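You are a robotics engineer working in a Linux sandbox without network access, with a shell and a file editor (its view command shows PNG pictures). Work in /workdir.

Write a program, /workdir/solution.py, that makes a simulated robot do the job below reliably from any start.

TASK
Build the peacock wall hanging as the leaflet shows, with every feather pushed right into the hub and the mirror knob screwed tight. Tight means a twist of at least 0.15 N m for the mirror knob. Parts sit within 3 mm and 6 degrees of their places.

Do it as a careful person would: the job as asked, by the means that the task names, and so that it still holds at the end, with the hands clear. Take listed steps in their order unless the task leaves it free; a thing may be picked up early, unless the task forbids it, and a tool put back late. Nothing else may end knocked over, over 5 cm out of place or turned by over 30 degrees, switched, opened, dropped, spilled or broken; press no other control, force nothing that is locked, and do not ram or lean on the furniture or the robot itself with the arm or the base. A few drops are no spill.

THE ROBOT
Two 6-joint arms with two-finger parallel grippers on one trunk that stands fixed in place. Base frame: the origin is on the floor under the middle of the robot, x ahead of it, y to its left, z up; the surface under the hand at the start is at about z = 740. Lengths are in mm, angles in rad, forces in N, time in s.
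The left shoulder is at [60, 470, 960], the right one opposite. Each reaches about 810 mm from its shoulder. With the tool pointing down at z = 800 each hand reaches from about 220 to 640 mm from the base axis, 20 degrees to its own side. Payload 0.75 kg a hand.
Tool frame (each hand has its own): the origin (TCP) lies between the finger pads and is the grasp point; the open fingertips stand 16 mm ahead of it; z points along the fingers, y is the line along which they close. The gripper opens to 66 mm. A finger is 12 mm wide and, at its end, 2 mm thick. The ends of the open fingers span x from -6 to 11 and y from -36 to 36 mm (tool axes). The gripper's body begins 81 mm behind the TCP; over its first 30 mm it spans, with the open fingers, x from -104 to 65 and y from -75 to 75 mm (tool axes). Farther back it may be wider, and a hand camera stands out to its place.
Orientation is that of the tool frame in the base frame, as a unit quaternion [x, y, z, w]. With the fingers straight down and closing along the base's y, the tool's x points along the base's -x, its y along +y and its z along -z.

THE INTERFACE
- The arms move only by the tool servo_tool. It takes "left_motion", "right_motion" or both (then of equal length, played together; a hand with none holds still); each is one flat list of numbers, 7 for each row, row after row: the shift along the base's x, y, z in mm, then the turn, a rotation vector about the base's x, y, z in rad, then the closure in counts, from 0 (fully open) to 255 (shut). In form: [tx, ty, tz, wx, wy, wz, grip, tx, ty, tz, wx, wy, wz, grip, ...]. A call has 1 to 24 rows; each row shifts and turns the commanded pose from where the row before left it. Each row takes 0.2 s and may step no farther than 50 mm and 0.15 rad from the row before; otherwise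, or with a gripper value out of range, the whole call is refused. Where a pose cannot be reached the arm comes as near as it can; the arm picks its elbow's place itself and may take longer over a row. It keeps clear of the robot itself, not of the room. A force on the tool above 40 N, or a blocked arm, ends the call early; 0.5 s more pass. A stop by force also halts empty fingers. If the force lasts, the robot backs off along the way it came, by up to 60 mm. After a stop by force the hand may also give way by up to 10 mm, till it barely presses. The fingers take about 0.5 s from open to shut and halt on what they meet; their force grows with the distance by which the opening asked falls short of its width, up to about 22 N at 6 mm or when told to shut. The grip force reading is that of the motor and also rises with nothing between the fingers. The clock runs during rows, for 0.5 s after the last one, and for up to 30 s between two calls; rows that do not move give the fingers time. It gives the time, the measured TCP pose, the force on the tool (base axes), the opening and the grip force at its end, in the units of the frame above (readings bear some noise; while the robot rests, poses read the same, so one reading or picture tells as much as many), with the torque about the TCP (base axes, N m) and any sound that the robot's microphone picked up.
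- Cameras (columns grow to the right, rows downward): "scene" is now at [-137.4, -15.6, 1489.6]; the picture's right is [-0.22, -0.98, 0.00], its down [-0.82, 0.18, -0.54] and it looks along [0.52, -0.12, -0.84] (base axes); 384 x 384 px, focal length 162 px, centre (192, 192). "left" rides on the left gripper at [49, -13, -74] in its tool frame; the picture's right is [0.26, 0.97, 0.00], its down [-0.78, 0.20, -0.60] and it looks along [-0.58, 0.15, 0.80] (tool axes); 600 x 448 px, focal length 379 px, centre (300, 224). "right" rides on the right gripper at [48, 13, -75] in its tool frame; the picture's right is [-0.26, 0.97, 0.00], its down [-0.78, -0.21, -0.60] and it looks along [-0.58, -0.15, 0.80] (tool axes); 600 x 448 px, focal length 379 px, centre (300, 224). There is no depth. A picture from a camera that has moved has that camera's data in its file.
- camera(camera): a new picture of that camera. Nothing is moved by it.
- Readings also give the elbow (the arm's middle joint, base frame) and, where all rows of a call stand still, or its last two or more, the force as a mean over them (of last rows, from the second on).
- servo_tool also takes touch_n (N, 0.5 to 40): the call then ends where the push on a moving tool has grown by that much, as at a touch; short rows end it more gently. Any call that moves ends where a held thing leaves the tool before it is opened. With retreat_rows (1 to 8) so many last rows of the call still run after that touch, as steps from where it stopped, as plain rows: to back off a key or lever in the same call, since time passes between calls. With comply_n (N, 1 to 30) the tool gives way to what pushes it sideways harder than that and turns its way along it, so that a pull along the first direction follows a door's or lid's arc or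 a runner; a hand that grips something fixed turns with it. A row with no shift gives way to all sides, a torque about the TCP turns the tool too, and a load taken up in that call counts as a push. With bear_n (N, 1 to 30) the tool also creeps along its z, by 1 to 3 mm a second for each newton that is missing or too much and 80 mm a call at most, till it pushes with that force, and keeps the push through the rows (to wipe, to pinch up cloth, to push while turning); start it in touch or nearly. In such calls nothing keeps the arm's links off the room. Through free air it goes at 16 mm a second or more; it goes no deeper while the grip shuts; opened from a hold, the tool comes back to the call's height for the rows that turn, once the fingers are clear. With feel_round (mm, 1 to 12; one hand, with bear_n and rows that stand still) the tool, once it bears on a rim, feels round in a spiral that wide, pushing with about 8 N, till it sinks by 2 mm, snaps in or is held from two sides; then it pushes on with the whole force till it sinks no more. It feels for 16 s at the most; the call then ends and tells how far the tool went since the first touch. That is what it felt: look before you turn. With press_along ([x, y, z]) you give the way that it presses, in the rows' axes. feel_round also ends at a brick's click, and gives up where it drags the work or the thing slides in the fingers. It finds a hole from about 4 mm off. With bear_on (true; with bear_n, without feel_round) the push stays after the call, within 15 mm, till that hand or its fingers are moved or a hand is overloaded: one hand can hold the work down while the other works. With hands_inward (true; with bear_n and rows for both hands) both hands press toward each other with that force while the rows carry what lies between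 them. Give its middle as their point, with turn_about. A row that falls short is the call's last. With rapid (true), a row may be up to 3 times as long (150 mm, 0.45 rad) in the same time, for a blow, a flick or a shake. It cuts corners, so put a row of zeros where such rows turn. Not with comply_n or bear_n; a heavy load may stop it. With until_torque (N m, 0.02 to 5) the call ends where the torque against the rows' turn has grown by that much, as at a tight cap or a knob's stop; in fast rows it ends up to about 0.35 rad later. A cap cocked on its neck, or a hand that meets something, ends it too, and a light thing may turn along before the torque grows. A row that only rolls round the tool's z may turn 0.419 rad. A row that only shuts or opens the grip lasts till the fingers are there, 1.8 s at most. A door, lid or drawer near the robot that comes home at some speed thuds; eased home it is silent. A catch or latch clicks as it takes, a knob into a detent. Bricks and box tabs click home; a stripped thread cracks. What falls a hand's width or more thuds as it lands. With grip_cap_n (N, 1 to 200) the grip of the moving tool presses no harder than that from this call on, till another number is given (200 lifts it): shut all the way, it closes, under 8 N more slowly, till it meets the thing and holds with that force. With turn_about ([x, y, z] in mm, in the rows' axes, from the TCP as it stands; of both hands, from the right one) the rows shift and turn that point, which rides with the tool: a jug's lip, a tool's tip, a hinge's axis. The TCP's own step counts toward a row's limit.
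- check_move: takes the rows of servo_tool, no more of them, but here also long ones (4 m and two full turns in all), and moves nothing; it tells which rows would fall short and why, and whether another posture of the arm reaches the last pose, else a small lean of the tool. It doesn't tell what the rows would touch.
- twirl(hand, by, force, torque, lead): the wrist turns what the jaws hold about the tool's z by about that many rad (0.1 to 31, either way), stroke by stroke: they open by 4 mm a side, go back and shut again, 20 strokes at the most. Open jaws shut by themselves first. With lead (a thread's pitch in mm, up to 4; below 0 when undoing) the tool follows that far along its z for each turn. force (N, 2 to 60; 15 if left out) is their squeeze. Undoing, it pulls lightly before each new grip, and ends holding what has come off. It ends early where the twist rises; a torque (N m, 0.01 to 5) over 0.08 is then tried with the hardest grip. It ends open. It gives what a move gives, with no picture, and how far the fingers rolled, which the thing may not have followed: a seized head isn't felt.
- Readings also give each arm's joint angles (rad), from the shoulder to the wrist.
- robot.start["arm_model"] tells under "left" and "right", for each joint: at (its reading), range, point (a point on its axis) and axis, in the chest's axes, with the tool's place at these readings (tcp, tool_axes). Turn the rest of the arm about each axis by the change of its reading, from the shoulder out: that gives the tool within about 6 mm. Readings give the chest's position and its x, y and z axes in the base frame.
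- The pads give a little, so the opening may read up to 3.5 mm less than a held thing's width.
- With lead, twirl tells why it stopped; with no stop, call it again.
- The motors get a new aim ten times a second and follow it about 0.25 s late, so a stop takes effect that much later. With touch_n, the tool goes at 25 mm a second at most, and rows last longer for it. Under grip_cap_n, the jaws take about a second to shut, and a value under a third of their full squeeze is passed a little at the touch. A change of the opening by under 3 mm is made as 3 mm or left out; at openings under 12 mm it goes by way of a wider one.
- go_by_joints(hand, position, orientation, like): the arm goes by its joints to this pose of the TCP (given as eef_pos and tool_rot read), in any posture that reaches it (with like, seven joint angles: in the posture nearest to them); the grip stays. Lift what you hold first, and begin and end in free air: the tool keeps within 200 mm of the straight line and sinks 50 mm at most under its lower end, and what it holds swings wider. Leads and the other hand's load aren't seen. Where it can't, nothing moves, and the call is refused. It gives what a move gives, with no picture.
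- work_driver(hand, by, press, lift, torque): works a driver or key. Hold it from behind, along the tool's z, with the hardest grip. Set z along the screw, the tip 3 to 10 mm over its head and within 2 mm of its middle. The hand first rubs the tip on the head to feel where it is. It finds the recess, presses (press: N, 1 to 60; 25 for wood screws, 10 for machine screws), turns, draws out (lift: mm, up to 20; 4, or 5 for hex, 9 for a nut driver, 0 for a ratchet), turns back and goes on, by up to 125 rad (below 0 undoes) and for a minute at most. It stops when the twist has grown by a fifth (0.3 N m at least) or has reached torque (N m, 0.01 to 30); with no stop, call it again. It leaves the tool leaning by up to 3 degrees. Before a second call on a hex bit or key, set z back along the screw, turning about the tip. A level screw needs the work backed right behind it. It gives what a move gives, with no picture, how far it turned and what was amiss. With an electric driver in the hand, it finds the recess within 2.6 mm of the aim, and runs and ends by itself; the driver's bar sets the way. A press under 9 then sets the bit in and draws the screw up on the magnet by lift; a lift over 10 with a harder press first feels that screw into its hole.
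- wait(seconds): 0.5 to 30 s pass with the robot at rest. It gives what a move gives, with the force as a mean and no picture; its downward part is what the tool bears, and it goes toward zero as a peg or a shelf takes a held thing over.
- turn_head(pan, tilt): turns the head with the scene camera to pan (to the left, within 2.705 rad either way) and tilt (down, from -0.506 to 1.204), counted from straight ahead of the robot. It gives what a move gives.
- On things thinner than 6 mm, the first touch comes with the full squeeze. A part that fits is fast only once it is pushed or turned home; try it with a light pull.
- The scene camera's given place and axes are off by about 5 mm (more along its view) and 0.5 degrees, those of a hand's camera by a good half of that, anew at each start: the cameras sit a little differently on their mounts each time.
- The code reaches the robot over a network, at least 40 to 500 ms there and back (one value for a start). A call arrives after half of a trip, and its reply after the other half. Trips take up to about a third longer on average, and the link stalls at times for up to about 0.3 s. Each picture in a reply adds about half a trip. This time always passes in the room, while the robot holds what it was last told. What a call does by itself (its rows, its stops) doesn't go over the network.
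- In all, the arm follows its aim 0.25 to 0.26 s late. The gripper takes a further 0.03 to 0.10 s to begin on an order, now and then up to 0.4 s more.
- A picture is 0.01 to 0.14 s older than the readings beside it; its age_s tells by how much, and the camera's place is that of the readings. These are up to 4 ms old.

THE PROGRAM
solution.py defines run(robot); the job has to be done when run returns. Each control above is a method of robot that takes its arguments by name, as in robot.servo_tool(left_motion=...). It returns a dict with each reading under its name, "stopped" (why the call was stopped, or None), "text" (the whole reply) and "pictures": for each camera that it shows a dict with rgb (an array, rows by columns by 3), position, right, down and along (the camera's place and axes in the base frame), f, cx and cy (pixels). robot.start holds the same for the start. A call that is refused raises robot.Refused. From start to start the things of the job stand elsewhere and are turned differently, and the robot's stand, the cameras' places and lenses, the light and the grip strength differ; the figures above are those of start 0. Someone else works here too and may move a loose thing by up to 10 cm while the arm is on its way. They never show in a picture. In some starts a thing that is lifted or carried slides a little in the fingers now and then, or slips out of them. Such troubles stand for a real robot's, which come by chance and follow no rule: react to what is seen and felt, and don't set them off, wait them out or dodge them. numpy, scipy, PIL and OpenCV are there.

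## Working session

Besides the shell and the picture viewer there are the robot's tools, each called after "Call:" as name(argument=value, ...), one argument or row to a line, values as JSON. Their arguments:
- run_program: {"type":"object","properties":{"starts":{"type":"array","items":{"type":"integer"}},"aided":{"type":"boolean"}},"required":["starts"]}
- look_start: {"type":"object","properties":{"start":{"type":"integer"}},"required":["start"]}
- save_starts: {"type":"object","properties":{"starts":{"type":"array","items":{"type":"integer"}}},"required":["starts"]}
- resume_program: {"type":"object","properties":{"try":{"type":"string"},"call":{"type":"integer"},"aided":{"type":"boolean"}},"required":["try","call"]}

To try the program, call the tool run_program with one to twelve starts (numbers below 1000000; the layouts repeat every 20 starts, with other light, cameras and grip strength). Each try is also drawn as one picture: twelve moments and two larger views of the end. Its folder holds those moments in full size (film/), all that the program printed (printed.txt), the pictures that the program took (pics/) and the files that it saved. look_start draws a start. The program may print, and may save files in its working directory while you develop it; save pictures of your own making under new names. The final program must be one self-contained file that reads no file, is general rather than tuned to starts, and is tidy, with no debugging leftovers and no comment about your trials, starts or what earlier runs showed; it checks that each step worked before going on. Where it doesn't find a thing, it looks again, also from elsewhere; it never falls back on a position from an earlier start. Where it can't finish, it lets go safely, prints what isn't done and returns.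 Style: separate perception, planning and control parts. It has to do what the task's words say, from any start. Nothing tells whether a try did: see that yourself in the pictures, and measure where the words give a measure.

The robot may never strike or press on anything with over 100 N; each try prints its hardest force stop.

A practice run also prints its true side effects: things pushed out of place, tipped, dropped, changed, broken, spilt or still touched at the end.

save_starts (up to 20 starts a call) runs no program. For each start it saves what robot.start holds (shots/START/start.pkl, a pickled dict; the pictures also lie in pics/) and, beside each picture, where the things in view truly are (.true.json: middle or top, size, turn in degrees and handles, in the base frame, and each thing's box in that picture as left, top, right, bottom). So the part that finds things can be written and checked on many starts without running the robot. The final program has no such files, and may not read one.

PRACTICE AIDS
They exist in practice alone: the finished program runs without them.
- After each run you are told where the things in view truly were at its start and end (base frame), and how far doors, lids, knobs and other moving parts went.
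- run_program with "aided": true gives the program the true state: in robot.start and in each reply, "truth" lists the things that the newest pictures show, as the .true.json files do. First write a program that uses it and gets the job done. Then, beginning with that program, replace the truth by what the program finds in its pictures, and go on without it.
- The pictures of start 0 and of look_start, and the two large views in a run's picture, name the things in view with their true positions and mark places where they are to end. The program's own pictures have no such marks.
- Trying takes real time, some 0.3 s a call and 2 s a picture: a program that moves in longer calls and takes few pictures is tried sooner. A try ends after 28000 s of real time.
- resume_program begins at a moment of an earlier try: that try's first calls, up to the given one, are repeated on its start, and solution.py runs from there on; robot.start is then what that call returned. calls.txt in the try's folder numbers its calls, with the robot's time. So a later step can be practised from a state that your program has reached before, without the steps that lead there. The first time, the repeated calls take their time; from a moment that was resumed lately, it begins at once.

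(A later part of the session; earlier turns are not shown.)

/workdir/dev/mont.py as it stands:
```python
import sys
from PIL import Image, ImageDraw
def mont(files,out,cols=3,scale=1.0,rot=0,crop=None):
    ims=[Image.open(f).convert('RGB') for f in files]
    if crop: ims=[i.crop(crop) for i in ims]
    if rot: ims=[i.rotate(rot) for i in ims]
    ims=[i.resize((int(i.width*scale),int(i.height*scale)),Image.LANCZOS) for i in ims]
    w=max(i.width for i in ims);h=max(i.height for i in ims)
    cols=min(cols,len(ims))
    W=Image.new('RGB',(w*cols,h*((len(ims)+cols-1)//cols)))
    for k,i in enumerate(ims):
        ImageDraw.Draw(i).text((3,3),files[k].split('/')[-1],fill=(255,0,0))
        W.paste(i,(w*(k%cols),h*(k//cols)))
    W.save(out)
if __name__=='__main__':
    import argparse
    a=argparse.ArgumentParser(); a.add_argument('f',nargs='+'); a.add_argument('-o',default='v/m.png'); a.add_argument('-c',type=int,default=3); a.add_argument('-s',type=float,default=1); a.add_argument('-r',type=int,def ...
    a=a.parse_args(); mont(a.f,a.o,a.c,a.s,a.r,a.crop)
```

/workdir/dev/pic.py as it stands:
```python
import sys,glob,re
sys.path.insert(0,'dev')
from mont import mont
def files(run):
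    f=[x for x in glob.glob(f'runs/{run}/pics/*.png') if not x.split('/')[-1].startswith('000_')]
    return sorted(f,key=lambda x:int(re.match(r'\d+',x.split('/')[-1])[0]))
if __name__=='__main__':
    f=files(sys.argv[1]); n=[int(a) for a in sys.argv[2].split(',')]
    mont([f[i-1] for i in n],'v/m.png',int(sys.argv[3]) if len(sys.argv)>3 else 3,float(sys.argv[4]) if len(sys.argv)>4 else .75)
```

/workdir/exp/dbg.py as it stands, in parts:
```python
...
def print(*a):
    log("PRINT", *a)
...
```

Call:
run_program(
  starts=[1100,1101,1102,1103,1104,1105,1106,1107,1108,1109,1115,1118],
  aided=false,
)

```text
start 1100: the program ran to its end; ended at 1114 s after 661 calls; force stops 0; side effects: none; picture: runs/044_start1100/film.png
truly, at the start (base frame, mm): peacock board middle [408.0, -76.0, 766.0], turned 9.0 degrees; long feather middle [252.0, 247.0, 750.0], turned -91.0 degrees; long feather middle [310.0, 247.0, 750.0], turned -91.0 degrees; long feather middle [368.0, 246.0, 750.0], turned -91.0 degrees; long feather middle [426.0, 245.0, 750.0], turned -91.0 degrees; long feather middle [645.0, 282.0, 745.0], turned -51.0 degrees; peacock wing middle [411.0, -301.0, 750.0], turned -90.0 degrees; peacock wing middle [499.0, -303.0, 750.0], turned -90.0 degrees; peacock body middle [477.0, -417.0, 750.0], turned -90.0 degrees; peacock piece tray middle [400.0, -350.0, 746.0], turned -90.0 degrees; long feather tray middle [368.0, 246.0, 746.0], turned -91.0 degrees; peacock leaflet middle [691.0, 2.0, 873.0], turned -90.0 degrees
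truly, at the end (base frame, mm): peacock board middle [350.0, -53.0, 766.0], turned 3.0 degrees; long feather middle [403.0, -30.0, 755.0], turned 53.0 degrees; long feather middle [295.0, -35.0, 755.0], turned 132.0 degrees; long feather middle [348.0, -13.0, 755.0], turned 93.0 degrees; short feather middle [328.0, -39.0, 755.0], turned 113.0 degrees; long feather middle [268.0, -87.0, 755.0], turned 172.0 degrees; long feather middle [435.0, -79.0, 755.0], turned 13.0 degrees; peacock wing middle [321.0, -117.0, 770.0], turned 2.0 degrees; peacock body middle [352.0, -84.0, 780.0], turned 2.0 degrees; peacock piece tray middle [400.0, -350.0, 746.0], turned -90.0 degrees; long feather tray middle [368.0, 246.0, 746.0], turned -91.0 degrees
The peacock is built, and its knob is tight.

start 1101: the program ran to its end; ended at 1160 s after 721 calls; force stops 0; side effects: none; picture: runs/044_start1101/film.png
truly, at the start (base frame, mm): peacock board middle [417.0, -65.0, 766.0], turned -177.0 degrees; long feather middle [285.0, 268.0, 750.0], turned -72.0 degrees; short feather middle [288.0, -306.0, 750.0], turned 12.0 degrees; long feather middle [340.0, 286.0, 750.0], turned -72.0 degrees; short feather middle [305.0, -359.0, 750.0], turned 47.0 degrees; long feather middle [396.0, 304.0, 750.0], turned -72.0 degrees; short feather middle [311.0, -415.0, 750.0], turned 12.0 degrees; long feather middle [451.0, 323.0, 750.0], turned -72.0 degrees; short feather middle [323.0, -470.0, 750.0], turned 12.0 degrees; long feather middle [512.0, 367.0, 750.0], turned -66.0 degrees; peacock wing middle [394.0, -359.0, 750.0], turned 31.0 degrees; peacock wing middle [490.0, -320.0, 750.0], turned 155.0 degrees; peacock body middle [492.0, -417.0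, 750.0], turned -78.0 degrees; mirror knob middle [392.0, -437.0, 752.0], turned -78.0 degrees; peacock piece tray middle [403.0, -367.0, 746.0], turned -78.0 degrees; long feather tray middle [396.0, 304.0, 746.0], turned -72.0 degrees
truly, at the end (base frame, mm): peacock board middle [381.0, -74.0, 766.0], turned -175.0 degrees; long feather middle [295.0, -50.0, 755.0], turned -166.0 degrees; long feather middle [327.0, -98.0, 755.0], turned -127.0 degrees; long feather middle [385.0, -114.0, 755.0], turned -85.0 degrees; long feather middle [439.0, -88.0, 755.0], turned -43.0 degrees; short feather middle [325.0, -66.0, 755.0], turned -146.0 degrees; long feather middle [462.0, -38.0, 755.0], turned -6.0 degrees; peacock wing middle [407.0, -10.0, 770.0], turned -175.0 degrees; peacock wing middle [345.0, -15.0, 770.0], turned -175.0 degrees; peacock body middle [377.0, -44.0, 779.0], turned -175.0 degrees; mirror knob middle [376.0, -17.0, 791.0], turned -86.0 degrees; peacock piece tray middle [403.0, -367.0, 746.0], turned -78.0 degrees; long feather tray middle [396.0, 304.0, 746.0], turned -72.0 degrees
Setback: the long feather is not where it was
Setback: the long feather is not where it was
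The peacock is built, and its knob is tight.

start 1102: the program ran to its end; ended at 1236 s after 694 calls; force stops 0; side effects: none; picture: runs/044_start1102/film.png
truly, at the start (base frame, mm): peacock board middle [412.0, 76.0, 766.0], turned -15.0 degrees; long feather middle [276.0, 454.0, 750.0], turned -103.0 degrees; short feather middle [310.0, -177.0, 750.0], turned -56.0 degrees; long feather middle [333.0, 441.0, 750.0], turned -103.0 degrees; short feather middle [286.0, -234.0, 750.0], turned -7.0 degrees; long feather middle [389.0, 428.0, 750.0], turned -103.0 degrees; short feather middle [279.0, -290.0, 750.0], turned -7.0 degrees; long feather middle [446.0, 415.0, 750.0], turned -103.0 degrees; short feather middle [272.0, -345.0, 750.0], turned -7.0 degrees; long feather middle [502.0, 402.0, 750.0], turned -103.0 degrees; peacock wing middle [400.0, -205.0, 750.0], turned 151.0 degrees; peacock wing middle [488.0, -203.0, 750.0], turned 139.0 degrees; peacock body middle [450.0, -350.0, 750.0], turned -97.0 degrees; mirror knob middle [348.0, -336.0, 752.0], turned -97.0 degrees; peacock piece tray middle [382.0, -274.0, 746.0], turned -97.0 degrees; long feather tray middle [389.0, 428.0, 746.0], turned -103.0 degrees
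truly, at the end (base frame, mm): peacock board middle [386.0, 4.0, 766.0], turned -15.0 degrees; long feather middle [339.0, 38.0, 755.0], turned 113.0 degrees; short feather middle [369.0, 25.0, 755.0], turned 94.0 degrees; long feather middle [297.0, -2.0, 755.0], turned 154.0 degrees; short feather middle [410.0, 13.0, 755.0], turned 55.0 degrees; long feather middle [396.0, 43.0, 755.0], turned 75.0 degrees; short feather middle [435.0, -23.0, 755.0], turned 15.0 degrees; long feather middle [443.0, 9.0, 755.0], turned 35.0 degrees; short feather middle [329.0, 6.0, 755.0], turned 135.0 degrees; long feather middle [458.0, -48.0, 755.0], turned -6.0 degrees; peacock wing middle [339.0, -47.0, 770.0], turned -16.0 degrees; peacock wing middle [399.0, -64.0, 770.0], turned -15.0 degrees; peacock body middle [379.0, -26.0, 780.0], turned -15.0 degrees; mirror knob middle [371.0, -51.0, 792.0], turned -123.0 degrees; long feather tray middle [389.0, 428.0, 746.0], turned -103.0 degrees; peacock piece tray middle [382.0, -274.0, 746.0], turned -97.0 degrees
The peacock is built, and its knob is tight.

start 1103: the program ran to its end; ended at 1715 s after 877 calls; force stops 0; side effects: none; picture: runs/044_start1103/film.png
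truly, at the start (base frame, mm): peacock board middle [481.0, 7.0, 766.0], turned 5.0 degrees; long feather middle [369.0, 314.0, 750.0], turned -82.0 degrees; short feather middle [400.0, -266.0, 750.0], turned 0.0 degrees; long feather middle [427.0, 322.0, 750.0], turned -82.0 degrees; short feather middle [400.0, -322.0, 750.0], turned 0.0 degrees; long feather middle [484.0, 330.0, 750.0], turned -82.0 degrees; short feather middle [400.0, -378.0, 750.0], turned 0.0 degrees; long feather middle [542.0, 338.0, 750.0], turned -82.0 degrees; short feather middle [400.0, -434.0, 750.0], turned 0.0 degrees; long feather middle [599.0, 346.0, 750.0], turned -82.0 degrees; peacock wing middle [487.0, -268.0, 750.0], turned -176.0 degrees; peacock wing middle [599.0, -303.0, 750.0], turned -90.0 degrees; peacock body middle [577.0, -417.0, 750.0], turned -90.0 degrees; mirror knob middle [474.0, -416.0, 752.0], turned -90.0 degrees; peacock piece tray middle [500.0, -350.0, 746.0], turned -90.0 degrees; long feather tray middle [484.0, 330.0, 746.0], turned -82.0 degrees
truly, at the end (base frame, mm): peacock board middle [403.0, -14.0, 766.0], turned -5.0 degrees; long feather middle [351.0, 11.0, 755.0], turned 124.0 degrees; short feather middle [458.0, -31.0, 755.0], turned 26.0 degrees; long feather middle [317.0, -37.0, 755.0], turned 165.0 degrees; short feather middle [383.0, 3.0, 755.0], turned 105.0 degrees; long feather middle [459.0, 2.0, 755.0], turned 45.0 degrees; short feather middle [347.0, -21.0, 755.0], turned 143.0 degrees; long feather middle [406.0, 26.0, 755.0], turned 86.0 degrees; short feather middle [426.0, -1.0, 755.0], turned 67.0 degrees; long feather middle [484.0, -51.0, 755.0], turned 5.0 degrees; peacock wing middle [367.0, -73.0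, 770.0], turned -4.0 degrees; peacock wing middle [429.0, -78.0, 770.0], turned -4.0 degrees; peacock body middle [402.0, -44.0, 780.0], turned -5.0 degrees; mirror knob middle [398.0, -71.0, 792.0], turned -79.0 degrees; long feather tray middle [484.0, 330.0, 746.0], turned -82.0 degrees; peacock piece tray middle [500.0, -350.0, 746.0], turned -90.0 degrees
Setback: the long feather is not where it was
The peacock is built, and its knob is tight.

start 1104: the program ran to its end; ended at 1524 s after 738 calls; force stops 0; side effects: none; picture: runs/044_start1104/film.png
truly, at the start (base frame, mm): peacock board middle [428.0, -32.0, 766.0], turned -25.0 degrees; long feather middle [332.0, 273.0, 750.0], turned -81.0 degrees; long feather middle [389.0, 282.0, 750.0], turned -81.0 degrees; long feather middle [446.0, 291.0, 750.0], turned -81.0 degrees; long feather middle [504.0, 301.0, 750.0], turned -81.0 degrees; long feather middle [561.0, 310.0, 750.0], turned -81.0 degrees; peacock wing middle [423.0, -291.0, 750.0], turned 63.0 degrees; peacock wing middle [519.0, -308.0, 750.0], turned -30.0 degrees; peacock body middle [490.0, -437.0, 750.0], turned -95.0 degrees; mirror knob middle [388.0, -427.0, 752.0], turned -95.0 degrees; peacock piece tray middle [419.0, -363.0, 746.0], turned -95.0 degrees; long feather tray middle [446.0, 291.0, 746.0], turned -81.0 degrees; peacock leaflet middle [738.0, -48.0, 873.0], turned -88.0 degrees
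truly, at the end (base frame, mm): peacock board middle [402.0, -55.0, 766.0], turned -24.0 degrees; long feather middle [419.0, -19.0, 755.0], turned 65.0 degrees; short feather middle [428.0, -50.0, 755.0], turned 47.0 degrees; long feather middle [461.0, -59.0, 755.0], turned 26.0 degrees; short feather middle [448.0, -89.0, 755.0], turned 8.0 degrees; long feather middle [360.0, -13.0, 755.0], turned 105.0 degrees; short feather middle [389.0, -32.0, 755.0], turned 85.0 degrees; long feather middle [313.0, -48.0, 755.0], turned 146.0 degrees; short feather middle [347.0, -44.0, 755.0], turned 125.0 degrees; long feather middle [466.0, -116.0, 755.0], turned -14.0 degrees; peacock wing middle [348.0, -99.0, 770.0], turned -23.0 degrees; peacock wing middle [405.0, -125.0, 770.0], turned -25.0 degrees; peacock body middle [391.0, -84.0, 780.0], turned -24.0 degrees; peacock piece tray middle [419.0, -363.0, 746.0], turned -95.0 degrees; long feather tray middle [447.0, 291.0, 746.0], turned -81.0 degrees
Setback: the long feather is not where it was
The peacock is built, and its knob is tight.

start 1105: the program ran to its end; ended at 1097 s after 648 calls; force stops 0; side effects: none; picture: runs/044_start1105/film.png
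truly, at the start (base frame, mm): peacock board middle [450.0, 102.0, 766.0], turned 10.0 degrees; long feather middle [322.0, 421.0, 750.0], turned -97.0 degrees; short feather middle [353.0, -171.0, 750.0], turned 169.0 degrees; long feather middle [380.0, 413.0, 750.0], turned -97.0 degrees; short feather middle [346.0, -222.0, 750.0], turned -4.0 degrees; long feather middle [437.0, 406.0, 750.0], turned -97.0 degrees; short feather middle [342.0, -278.0, 750.0], turned -4.0 degrees; long feather middle [495.0, 399.0, 750.0], turned -97.0 degrees; short feather middle [339.0, -334.0, 750.0], turned -4.0 degrees; long feather middle [553.0, 391.0, 750.0], turned -97.0 degrees; peacock wing middle [454.0, -250.0, 750.0], turned -106.0 degrees; peacock wing middle [552.0, -187.0, 750.0], turned -135.0 degrees; peacock body middle [516.0, -328.0, 750.0], turned -94.0 degrees; mirror knob middle [414.0, -320.0, 752.0], turned -94.0 degrees; long feather tray middle [437.0, 406.0, 746.0], turned -97.0 degrees; peacock piece tray middle [444.0, -256.0, 746.0], turned -94.0 degrees
truly, at the end (base frame, mm): peacock board middle [347.0, 50.0, 766.0], turned 8.0 degrees; long feather middle [398.0, 78.0, 755.0], turned 58.0 degrees; short feather middle [294.0, 30.0, 755.0], turned 158.0 degrees; long feather middle [433.0, 33.0, 755.0], turned 19.0 degrees; short feather middle [403.0, 46.0, 755.0], turned 39.0 degrees; long feather middle [342.0, 90.0, 755.0], turned 98.0 degrees; short feather middle [366.0, 69.0, 755.0], turned 78.0 degrees; long feather middle [268.0, 9.0, 755.0], turned 178.0 degrees; short feather middle [323.0, 63.0, 755.0], turned 118.0 degrees; long feather middle [290.0, 64.0, 755.0], turned 137.0 degrees; peacock wing middle [325.0, -15.0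, 770.0], turned 8.0 degrees; peacock wing middle [386.0, -6.0, 770.0], turned 8.0 degrees; peacock body middle [352.0, 20.0, 780.0], turned 8.0 degrees; mirror knob middle [355.0, -6.0, 792.0], turned -163.0 degrees; long feather tray middle [437.0, 406.0, 746.0], turned -97.0 degrees; peacock piece tray middle [444.0, -256.0, 746.0], turned -94.0 degrees
Setback: the long feather is not where it was
The peacock is built, and its knob is tight.

start 1106: the program ran to its end; ended at 1494 s after 784 calls; force stops 0; side effects: none; picture: runs/044_start1106/film.png
truly, at the start (base frame, mm): peacock board middle [502.0, 119.0, 766.0], turned -164.0 degrees; long feather middle [365.0, 491.0, 750.0], turned -98.0 degrees; short feather middle [403.0, -134.0, 750.0], turned -2.0 degrees; long feather middle [422.0, 483.0, 750.0], turned -98.0 degrees; short feather middle [400.0, -190.0, 750.0], turned -2.0 degrees; long feather middle [479.0, 475.0, 750.0], turned -98.0 degrees; short feather middle [398.0, -246.0, 750.0], turned -2.0 degrees; long feather middle [537.0, 467.0, 750.0], turned -98.0 degrees; short feather middle [396.0, -302.0, 750.0], turned -2.0 degrees; long feather middle [707.0, 431.0, 745.0], turned 45.0 degrees; peacock wing middle [489.0, -127.0, 750.0], turned -64.0 degrees; peacock wing middle [573.0, -210.0, 750.0], turned 80.0 degrees; peacock body middle [573.0, -292.0, 750.0], turned -92.0 degrees; mirror knob middle [471.0, -287.0, 752.0], turned -92.0 degrees; long feather tray middle [479.0, 475.0, 746.0], turned -98.0 degrees; peacock piece tray middle [499.0, -222.0, 746.0], turned -92.0 degrees
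truly, at the end (base frame, mm): peacock board middle [379.0, 132.0, 766.0], turned -157.0 degrees; long feather middle [437.0, 134.0, 755.0], turned -28.0 degrees; short feather middle [365.0, 110.0, 755.0], turned -86.0 degrees; long feather middle [337.0, 92.0, 755.0], turned -107.0 degrees; short feather middle [405.0, 127.0, 755.0], turned -46.0 degrees; long feather middle [444.0, 192.0, 755.0], turned 12.0 degrees; short feather middle [426.0, 166.0, 755.0], turned -6.0 degrees; long feather middle [395.0, 95.0, 755.0], turned -67.0 degrees; short feather middle [323.0, 122.0, 755.0], turned -125.0 degrees; long feather middle [290.0, 126.0, 755.0], turned -146.0 degrees; peacock wing middle [383.0, 201.0, 770.0], turned -157.0 degrees; peacock wing middle [326.0, 177.0, 770.0], turned -157.0 degrees; peacock body middle [366.0, 160.0, 779.0], turned -157.0 degrees; mirror knob middle [356.0, 184.0, 791.0], turned 57.0 degrees; long feather tray middle [479.0, 475.0, 746.0], turned -98.0 degrees; peacock piece tray middle [499.0, -222.0, 746.0], turned -92.0 degrees
The peacock is built, and its knob is tight.

start 1107: the program ran to its end; ended at 1453 s after 843 calls; force stops 0; side effects: none; picture: runs/044_start1107/film.png
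truly, at the start (base frame, mm): peacock board middle [492.0, -14.0, 766.0], turned 173.0 degrees; long feather middle [370.0, 342.0, 750.0], turned -96.0 degrees; short feather middle [411.0, -282.0, 750.0], turned -3.0 degrees; long feather middle [428.0, 336.0, 750.0], turned -96.0 degrees; short feather middle [408.0, -338.0, 750.0], turned -3.0 degrees; long feather middle [486.0, 330.0, 750.0], turned -96.0 degrees; short feather middle [405.0, -394.0, 750.0], turned -3.0 degrees; long feather middle [543.0, 324.0, 750.0], turned -96.0 degrees; short feather middle [402.0, -450.0, 750.0], turned -3.0 degrees; long feather middle [719.0, 306.0, 745.0], turned -126.0 degrees; peacock wing middle [494.0, -283.0, 750.0], turned 159.0 degrees; peacock wing middle [589.0, -279.0, 750.0], turned -116.0 degrees; peacock body middle [579.0, -443.0, 750.0], turned -93.0 degrees; mirror knob middle [477.0, -436.0, 752.0], turned -93.0 degrees; peacock piece tray middle [507.0, -371.0, 746.0], turned -93.0 degrees; long feather tray middle [486.0, 330.0, 746.0], turned -96.0 degrees
truly, at the end (base frame, mm): peacock board middle [374.0, -70.0, 766.0], turned 178.0 degrees; long feather middle [292.0, -38.0, 755.0], turned -171.0 degrees; short feather middle [352.0, -85.0, 755.0], turned -110.0 degrees; long feather middle [319.0, -89.0, 755.0], turned -131.0 degrees; short feather middle [319.0, -57.0, 755.0], turned -149.0 degrees; long feather middle [428.0, -92.0, 755.0], turned -52.0 degrees; long feather middle [458.0, -43.0, 755.0], turned -12.0 degrees; long feather middle [373.0, -110.0, 755.0], turned -91.0 degrees; peacock wing middle [407.0, -9.0, 770.0], turned 178.0 degrees; peacock wing middle [344.0, -7.0, 770.0], turned 178.0 degrees; peacock body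 middle [373.0, -40.0, 780.0], turned 178.0 degrees; mirror knob middle [376.0, -13.0, 792.0], turned -125.0 degrees; peacock piece tray middle [507.0, -371.0, 746.0], turned -93.0 degrees; long feather tray middle [486.0, 330.0, 746.0], turned -96.0 degrees
Setback: the fingers did not get round the long feather
Setback: the fingers did not get round the long feather
The peacock is built, and its knob is tight.

start 1108: the program ran to its end; ended at 1494 s after 786 calls; force stops 0; side effects: none; picture: runs/044_start1108/film.png
truly, at the start (base frame, mm): peacock board middle [437.0, 41.0, 766.0], turned -160.0 degrees; long feather middle [328.0, 379.0, 750.0], turned -99.0 degrees; short feather middle [327.0, -179.0, 750.0], turned 1.0 degrees; long feather middle [385.0, 371.0, 750.0], turned -99.0 degrees; short feather middle [328.0, -235.0, 750.0], turned 1.0 degrees; long feather middle [443.0, 362.0, 750.0], turned -99.0 degrees; short feather middle [329.0, -291.0, 750.0], turned 1.0 degrees; long feather middle [500.0, 353.0, 750.0], turned -99.0 degrees; short feather middle [330.0, -347.0, 750.0], turned 1.0 degrees; long feather middle [557.0, 345.0, 750.0], turned -99.0 degrees; peacock wing middle [426.0, -177.0, 750.0], turned -76.0 degrees; peacock wing middle [527.0, -213.0, 750.0], turned -89.0 degrees; peacock body middle [506.0, -327.0, 750.0], turned -89.0 degrees; mirror knob middle [404.0, -328.0, 752.0], turned -89.0 degrees; long feather tray middle [443.0, 362.0, 746.0], turned -99.0 degrees; peacock piece tray middle [428.0, -261.0, 746.0], turned -89.0 degrees
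truly, at the end (base frame, mm): peacock board middle [371.0, 44.0, 766.0], turned -158.0 degrees; long feather middle [437.0, 102.0, 755.0], turned 11.0 degrees; long feather middle [282.0, 39.0, 755.0], turned -147.0 degrees; short feather middle [397.0, 38.0, 755.0], turned -46.0 degrees; long feather middle [429.0, 45.0, 755.0], turned -28.0 degrees; short feather middle [417.0, 76.0, 755.0], turned -8.0 degrees; long feather middle [385.0, 6.0, 755.0], turned -70.0 degrees; short feather middle [315.0, 34.0, 755.0], turned -128.0 degrees; long feather middle [328.0, 4.0, 755.0], turned -108.0 degrees; peacock wing middle [377.0, 112.0, 770.0], turned -158.0 degrees; peacock wing middle [319.0, 89.0, 770.0], turned -158.0 degrees; peacock body middle [358.0, 71.0, 780.0], turned -158.0 degrees; mirror knob middle [349.0, 96.0, 792.0], turned -119.0 degrees; long feather tray middle [443.0, 362.0, 746.0], turned -99.0 degrees; peacock piece tray middle [428.0, -261.0, 746.0], turned -89.0 degrees
The peacock is built, and its knob is tight.

start 1109: the program ran to its end; ended at 1221 s after 718 calls; force stops 0; side effects: none; picture: runs/044_start1109/film.png
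truly, at the start (base frame, mm): peacock board middle [397.0, -26.0, 766.0], turned 168.0 degrees; long feather middle [276.0, 405.0, 750.0], turned -98.0 degrees; short feather middle [291.0, -228.0, 750.0], turned 169.0 degrees; long feather middle [334.0, 398.0, 750.0], turned -98.0 degrees; short feather middle [282.0, -275.0, 750.0], turned 0.0 degrees; long feather middle [391.0, 390.0, 750.0], turned -98.0 degrees; short feather middle [282.0, -331.0, 750.0], turned 0.0 degrees; long feather middle [449.0, 382.0, 750.0], turned -98.0 degrees; short feather middle [283.0, -387.0, 750.0], turned 0.0 degrees; long feather middle [634.0, 363.0, 745.0], turned -101.0 degrees; peacock wing middle [407.0, -301.0, 750.0], turned 90.0 degrees; peacock wing middle [473.0, -227.0, 750.0], turned 83.0 degrees; peacock body middle [459.0, -369.0, 750.0], turned -90.0 degrees; mirror knob middle [357.0, -368.0, 752.0], turned -90.0 degrees; peacock piece tray middle [382.0, -302.0, 746.0], turned -90.0 degrees; long feather tray middle [391.0, 390.0, 746.0], turned -98.0 degrees
truly, at the end (base frame, mm): peacock board middle [365.0, -38.0, 766.0], turned 169.0 degrees; long feather middle [453.0, -25.0, 755.0], turned -22.0 degrees; long feather middle [289.0, 8.0, 755.0], turned 179.0 degrees; short feather middle [341.0, -49.0, 755.0], turned -121.0 degrees; long feather middle [308.0, -47.0, 755.0], turned -141.0 degrees; short feather middle [314.0, -15.0, 755.0], turned -160.0 degrees; long feather middle [357.0, -77.0, 755.0], turned -102.0 degrees; short feather middle [422.0, -36.0, 755.0], turned -41.0 degrees; long feather middle [415.0, -68.0, 755.0], turned -61.0 degrees; peacock wing middle [408.0, 17.0, 770.0], turned 169.0 degrees; peacock wing middle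 [347.0, 29.0, 770.0], turned 168.0 degrees; peacock body middle [370.0, -8.0, 780.0], turned 168.0 degrees; mirror knob middle [377.0, 18.0, 792.0], turned -90.0 degrees; long feather tray middle [387.0, 391.0, 746.0], turned -98.0 degrees; peacock piece tray middle [382.0, -302.0, 746.0], turned -90.0 degrees
Setback: the fingers did not get round the long feather
The peacock is built, and its knob is tight.

start 1115: the program ran to its end; ended at 1583 s after 845 calls; force stops 0; side effects: none; picture: runs/044_start1115/film.png
truly, at the start (base frame, mm): peacock board middle [456.0, 67.0, 766.0], turned -90.0 degrees; long feather middle [346.0, 400.0, 750.0], turned -91.0 degrees; short feather middle [381.0, -195.0, 750.0], turned 29.0 degrees; long feather middle [404.0, 399.0, 750.0], turned -91.0 degrees; short feather middle [397.0, -244.0, 750.0], turned 2.0 degrees; long feather middle [462.0, 397.0, 750.0], turned -91.0 degrees; short feather middle [399.0, -300.0, 750.0], turned 2.0 degrees; long feather middle [520.0, 396.0, 750.0], turned -91.0 degrees; short feather middle [400.0, -356.0, 750.0], turned 2.0 degrees; long feather middle [687.0, 409.0, 745.0], turned -85.0 degrees; peacock wing middle [478.0, -218.0, 750.0], turned 29.0 degrees; peacock wing middle [562.0, -178.0, 750.0], turned 70.0 degrees; peacock body middle [576.0, -335.0, 750.0], turned -88.0 degrees; long feather tray middle [462.0, 397.0, 746.0], turned -91.0 degrees; peacock piece tray middle [498.0, -270.0, 746.0], turned -88.0 degrees
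truly, at the end (base frame, mm): peacock board middle [361.0, 38.0, 766.0], turned -92.0 degrees; long feather middle [383.0, 92.0, 755.0], turned 38.0 degrees; short feather middle [349.0, 94.0, 755.0], turned 60.0 degrees; long feather middle [402.0, 36.0, 755.0], turned -2.0 degrees; short feather middle [376.0, 14.0, 755.0], turned -24.0 degrees; long feather middle [332.0, 123.0, 755.0], turned 80.0 degrees; short feather middle [347.0, -18.0, 755.0], turned -63.0 degrees; long feather middle [379.0, -18.0, 755.0], turned -43.0 degrees; short feather middle [377.0, 59.0, 755.0], turned 19.0 degrees; long feather middle [330.0, -45.0, 755.0], turned -81.0 degrees; peacock wing middle [301.0, 71.0, 770.0], turned -92.0 degrees; peacock wing middle [299.0, 8.0, 770.0], turned -90.0 degrees; peacock body middle [331.0, 38.0, 780.0], turned -92.0 degrees; mirror knob middle [304.0, 39.0, 792.0], turned -108.0 degrees; long feather tray middle [462.0, 397.0, 746.0], turned -91.0 degrees; peacock piece tray middle [498.0, -270.0, 746.0], turned -88.0 degrees
Setback: stopped in row 4 (left hand): the held thing left the tool; the commanded pose is now the measured one
Setback: the long feather is not where it was
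Setback: the fingers did not get round the right wing
The peacock is built, and its knob is tight.

start 1118: the program ran to its end; ended at 1325 s after 759 calls; force stops 0; side effects: none; picture: runs/044_start1118/film.png
truly, at the start (base frame, mm): peacock board middle [472.0, -3.0, 766.0], turned -94.0 degrees; long feather middle [371.0, 335.0, 750.0], turned -87.0 degrees; short feather middle [396.0, -218.0, 750.0], turned -1.0 degrees; long feather middle [429.0, 338.0, 750.0], turned -87.0 degrees; short feather middle [395.0, -274.0, 750.0], turned -1.0 degrees; long feather middle [487.0, 340.0, 750.0], turned -87.0 degrees; short feather middle [394.0, -330.0, 750.0], turned -1.0 degrees; long feather middle [545.0, 343.0, 750.0], turned -87.0 degrees; short feather middle [393.0, -386.0, 750.0], turned -1.0 degrees; long feather middle [698.0, 411.0, 745.0], turned -101.0 degrees; peacock wing middle [503.0, -218.0, 750.0], turned -14.0 degrees; peacock wing middle [594.0, -258.0, 750.0], turned -91.0 degrees; peacock body middle [570.0, -372.0, 750.0], turned -91.0 degrees; mirror knob middle [467.0, -369.0, 752.0], turned -91.0 degrees; long feather tray middle [487.0, 340.0, 746.0], turned -87.0 degrees; peacock piece tray middle [494.0, -303.0, 746.0], turned -91.0 degrees
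truly, at the end (base frame, mm): peacock board middle [370.0, 39.0, 766.0], turned -93.0 degrees; long feather middle [393.0, 92.0, 755.0], turned 37.0 degrees; short feather middle [360.0, 95.0, 755.0], turned 57.0 degrees; long feather middle [387.0, -16.0, 755.0], turned -43.0 degrees; short feather middle [384.0, 17.0, 755.0], turned -22.0 degrees; long feather middle [410.0, 38.0, 755.0], turned -3.0 degrees; short feather middle [387.0, 60.0, 755.0], turned 17.0 degrees; long feather middle [345.0, 124.0, 755.0], turned 76.0 degrees; short feather middle [355.0, -15.0, 755.0], turned -61.0 degrees; long feather middle [336.0, -42.0, 755.0], turned -83.0 degrees; peacock wing middle [310.0, 74.0, 770.0], turned -93.0 degrees; peacock wing middle [306.0, 12.0, 770.0], turned -93.0 degrees; peacock body middle [340.0, 40.0, 780.0], turned -93.0 degrees; mirror knob middle [313.0, 42.0, 792.0], turned -144.0 degrees; long feather tray middle [487.0, 340.0, 746.0], turned -87.0 degrees; peacock piece tray middle [494.0, -304.0, 746.0], turned -91.0 degrees
The peacock is built, and its knob is tight.
```

```bash
cd /workdir && cat > /tmp/t044.txt <<'E'
1100: B 350 -53 766 3; L 403 -30 755 53; L 295 -35 755 132; L 348 -13 755 93; S 328 -39 755 113; L 268 -87 755 172; L 435 -79 755 13; W 321 -117 770 2; Y 352 -84 780 2
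1101: B 381 -74 766 -175; L 295 -50 755 -166; L 327 -98 755 -127; L 385 -114 755 -85; L 439 -88 755 -43; S 325 -66 755 -146; L 462 -38 755 -6; W 407 -10 770 -175; W 345 -15 770 -175; Y 377 -44 779 -175; K 376 -17 791 0
1102: B 386 4 766 -15; L 339 38 755 113; S 369 25 755 94; L 297 -2 755 154; S 410 13 755 55; L 396 43 755 75; S 435 -23 755 15; L 443 9 755 35; S 329 6 755 135; L 458 -48 755 -6; W 339 -47 770 -16; W 399 -64 770 -15; Y 379 -26 780 -15; K 371 -51 792 0
1103: B 403 -14 766 -5; L 351 11 755 124; S 458 -31 755 26; L 317 -37 755 165; S 383 3 755 105; L 459 2 755 45; S 347 -21 755 143; L 406 26 755 86; S 426 -1 755 67; L 484 -51 755 5; W 367 -73 770 -4; W 429 -78 770 -4; Y 402 -44 780 -5; K 398 -71 792 0
1104: B 402 -55 766 -24; L 419 -19 755 65; S 428 -50 755 47; L 461 -59 755 26; S 448 -89 755 8; L 360 -13 755 105; S 389 -32 755 85; L 313 -48 755 146; S 347 -44 755 125; L 466 -116 755 -14; W 348 -99 770 -23; W 405 -125 770 -25; Y 391 -84 780 -24
1105: B 347 50 766 8; L 398 78 755 58; S 294 30 755 158; L 433 33 755 19; S 403 46 755 39; L 342 90 755 98; S 366 69 755 78; L 268 9 755 178; S 323 63 755 118; L 290 64 755 137; W 325 -15 770 8; W 386 -6 770 8; Y 352 20 780 8; K 355 -6 792 0
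1106: B 379 132 766 -157; L 437 134 755 -28; S 365 110 755 -86; L 337 92 755 -107; S 405 127 755 -46; L 444 192 755 12; S 426 166 755 -6; L 395 95 755 -67; S 323 122 755 -125; L 290 126 755 -146; W 383 201 770 -157; W 326 177 770 -157; Y 366 160 779 -157; K 356 184 791 0
1107: B 374 -70 766 178; L 292 -38 755 -171; S 352 -85 755 -110; L 319 -89 755 -131; S 319 -57 755 -149; L 428 -92 755 -52; L 458 -43 755 -12; L 373 -110 755 -91; W 407 -9 770 178; W 344 -7 770 178; Y 373 -40 780 178; K 376 -13 792 0
1108: B 371 44 766 -158; L 437 102 755 11; L 282 39 755 -147; S 397 38 755 -46; L 429 45 755 -28; S 417 76 755 -8; L 385 6 755 -70; S 315 34 755 -128; L 328 4 755 -108; W 377 112 770 -158; W 319 89 770 -158; Y 358 71 780 -158; K 349 96 792 0
1109: B 365 -38 766 169; L 453 -25 755 -22; L 289 8 755 179; S 341 -49 755 -121; L 308 -47 755 -141; S 314 -15 755 -160; L 357 -77 755 -102; S 422 -36 755 -41; L 415 -68 755 -61; W 408 17 770 169; W 347 29 770 168; Y 370 -8 780 168; K 377 18 792 0
1115: B 361 38 766 -92; L 383 92 755 38; S 349 94 755 60; L 402 36 755 -2; S 376 14 755 -24; L 332 123 755 80; S 347 -18 755 -63; L 379 -18 755 -43; S 377 59 755 19; L 330 -45 755 -81; W 301 71 770 -92; W 299 8 770 -90; Y 331 38 780 -92; K 304 39 792 0
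1118: B 370 39 766 -93; L 393 92 755 37; S 360 95 755 57; L 387 -16 755 -43; S 384 17 755 -22; L 410 38 755 -3; S 387 60 755 17; L 345 124 755 76; S 355 -15 755 -61; L 336 -42 755 -83; W 310 74 770 -93; W 306 12 770 -93; Y 340 40 780 -93; K 313 42 792 0
E
python3 dev/ver.py text /tmp/t044.txt; cat > dev/last.py <<'E'
import sys,os
sys.path.insert(0,'dev')
from pic import files
from mont import mont
runs=sorted(r for r in os.listdir('runs') if r.startswith(sys.argv[1]))
print(runs)
mont([files(r)[-int(sys.argv[2])] for r in runs],'v/m.png',4,0.75)
E
python3 dev/last.py 044 1
```

```text
1100 seen 8 missing [0, 1, 3, 9, 12] max 1.0 mm 1 deg
1101 seen 10 missing [1, 2, 3] max 2.2 mm 2 deg
1102 seen 13 missing [] max 1.6 mm 2 deg
1103 seen 13 missing [] max 1.2 mm 2 deg
1104 seen 12 missing [12] max 1.4 mm 2 deg
1105 seen 13 missing [] max 1.7 mm 1 deg
1106 seen 13 missing [] max 1.1 mm 2 deg
1107 seen 11 missing [2, 3] max 1.9 mm 3 deg
1108 seen 12 missing [1] max 1.7 mm 2 deg
1109 seen 12 missing [2] max 1.2 mm 1 deg
1115 seen 13 missing [] max 2.2 mm 2 deg
1118 seen 13 missing [] max 1.3 mm 2 deg
['044_start1100', '044_start1101', '044_start1102', '044_start1103', '044_start1104', '044_start1105', '044_start1106', '044_start1107', '044_start1108', '044_start1109', '044_start1115', '044_start1118']
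```

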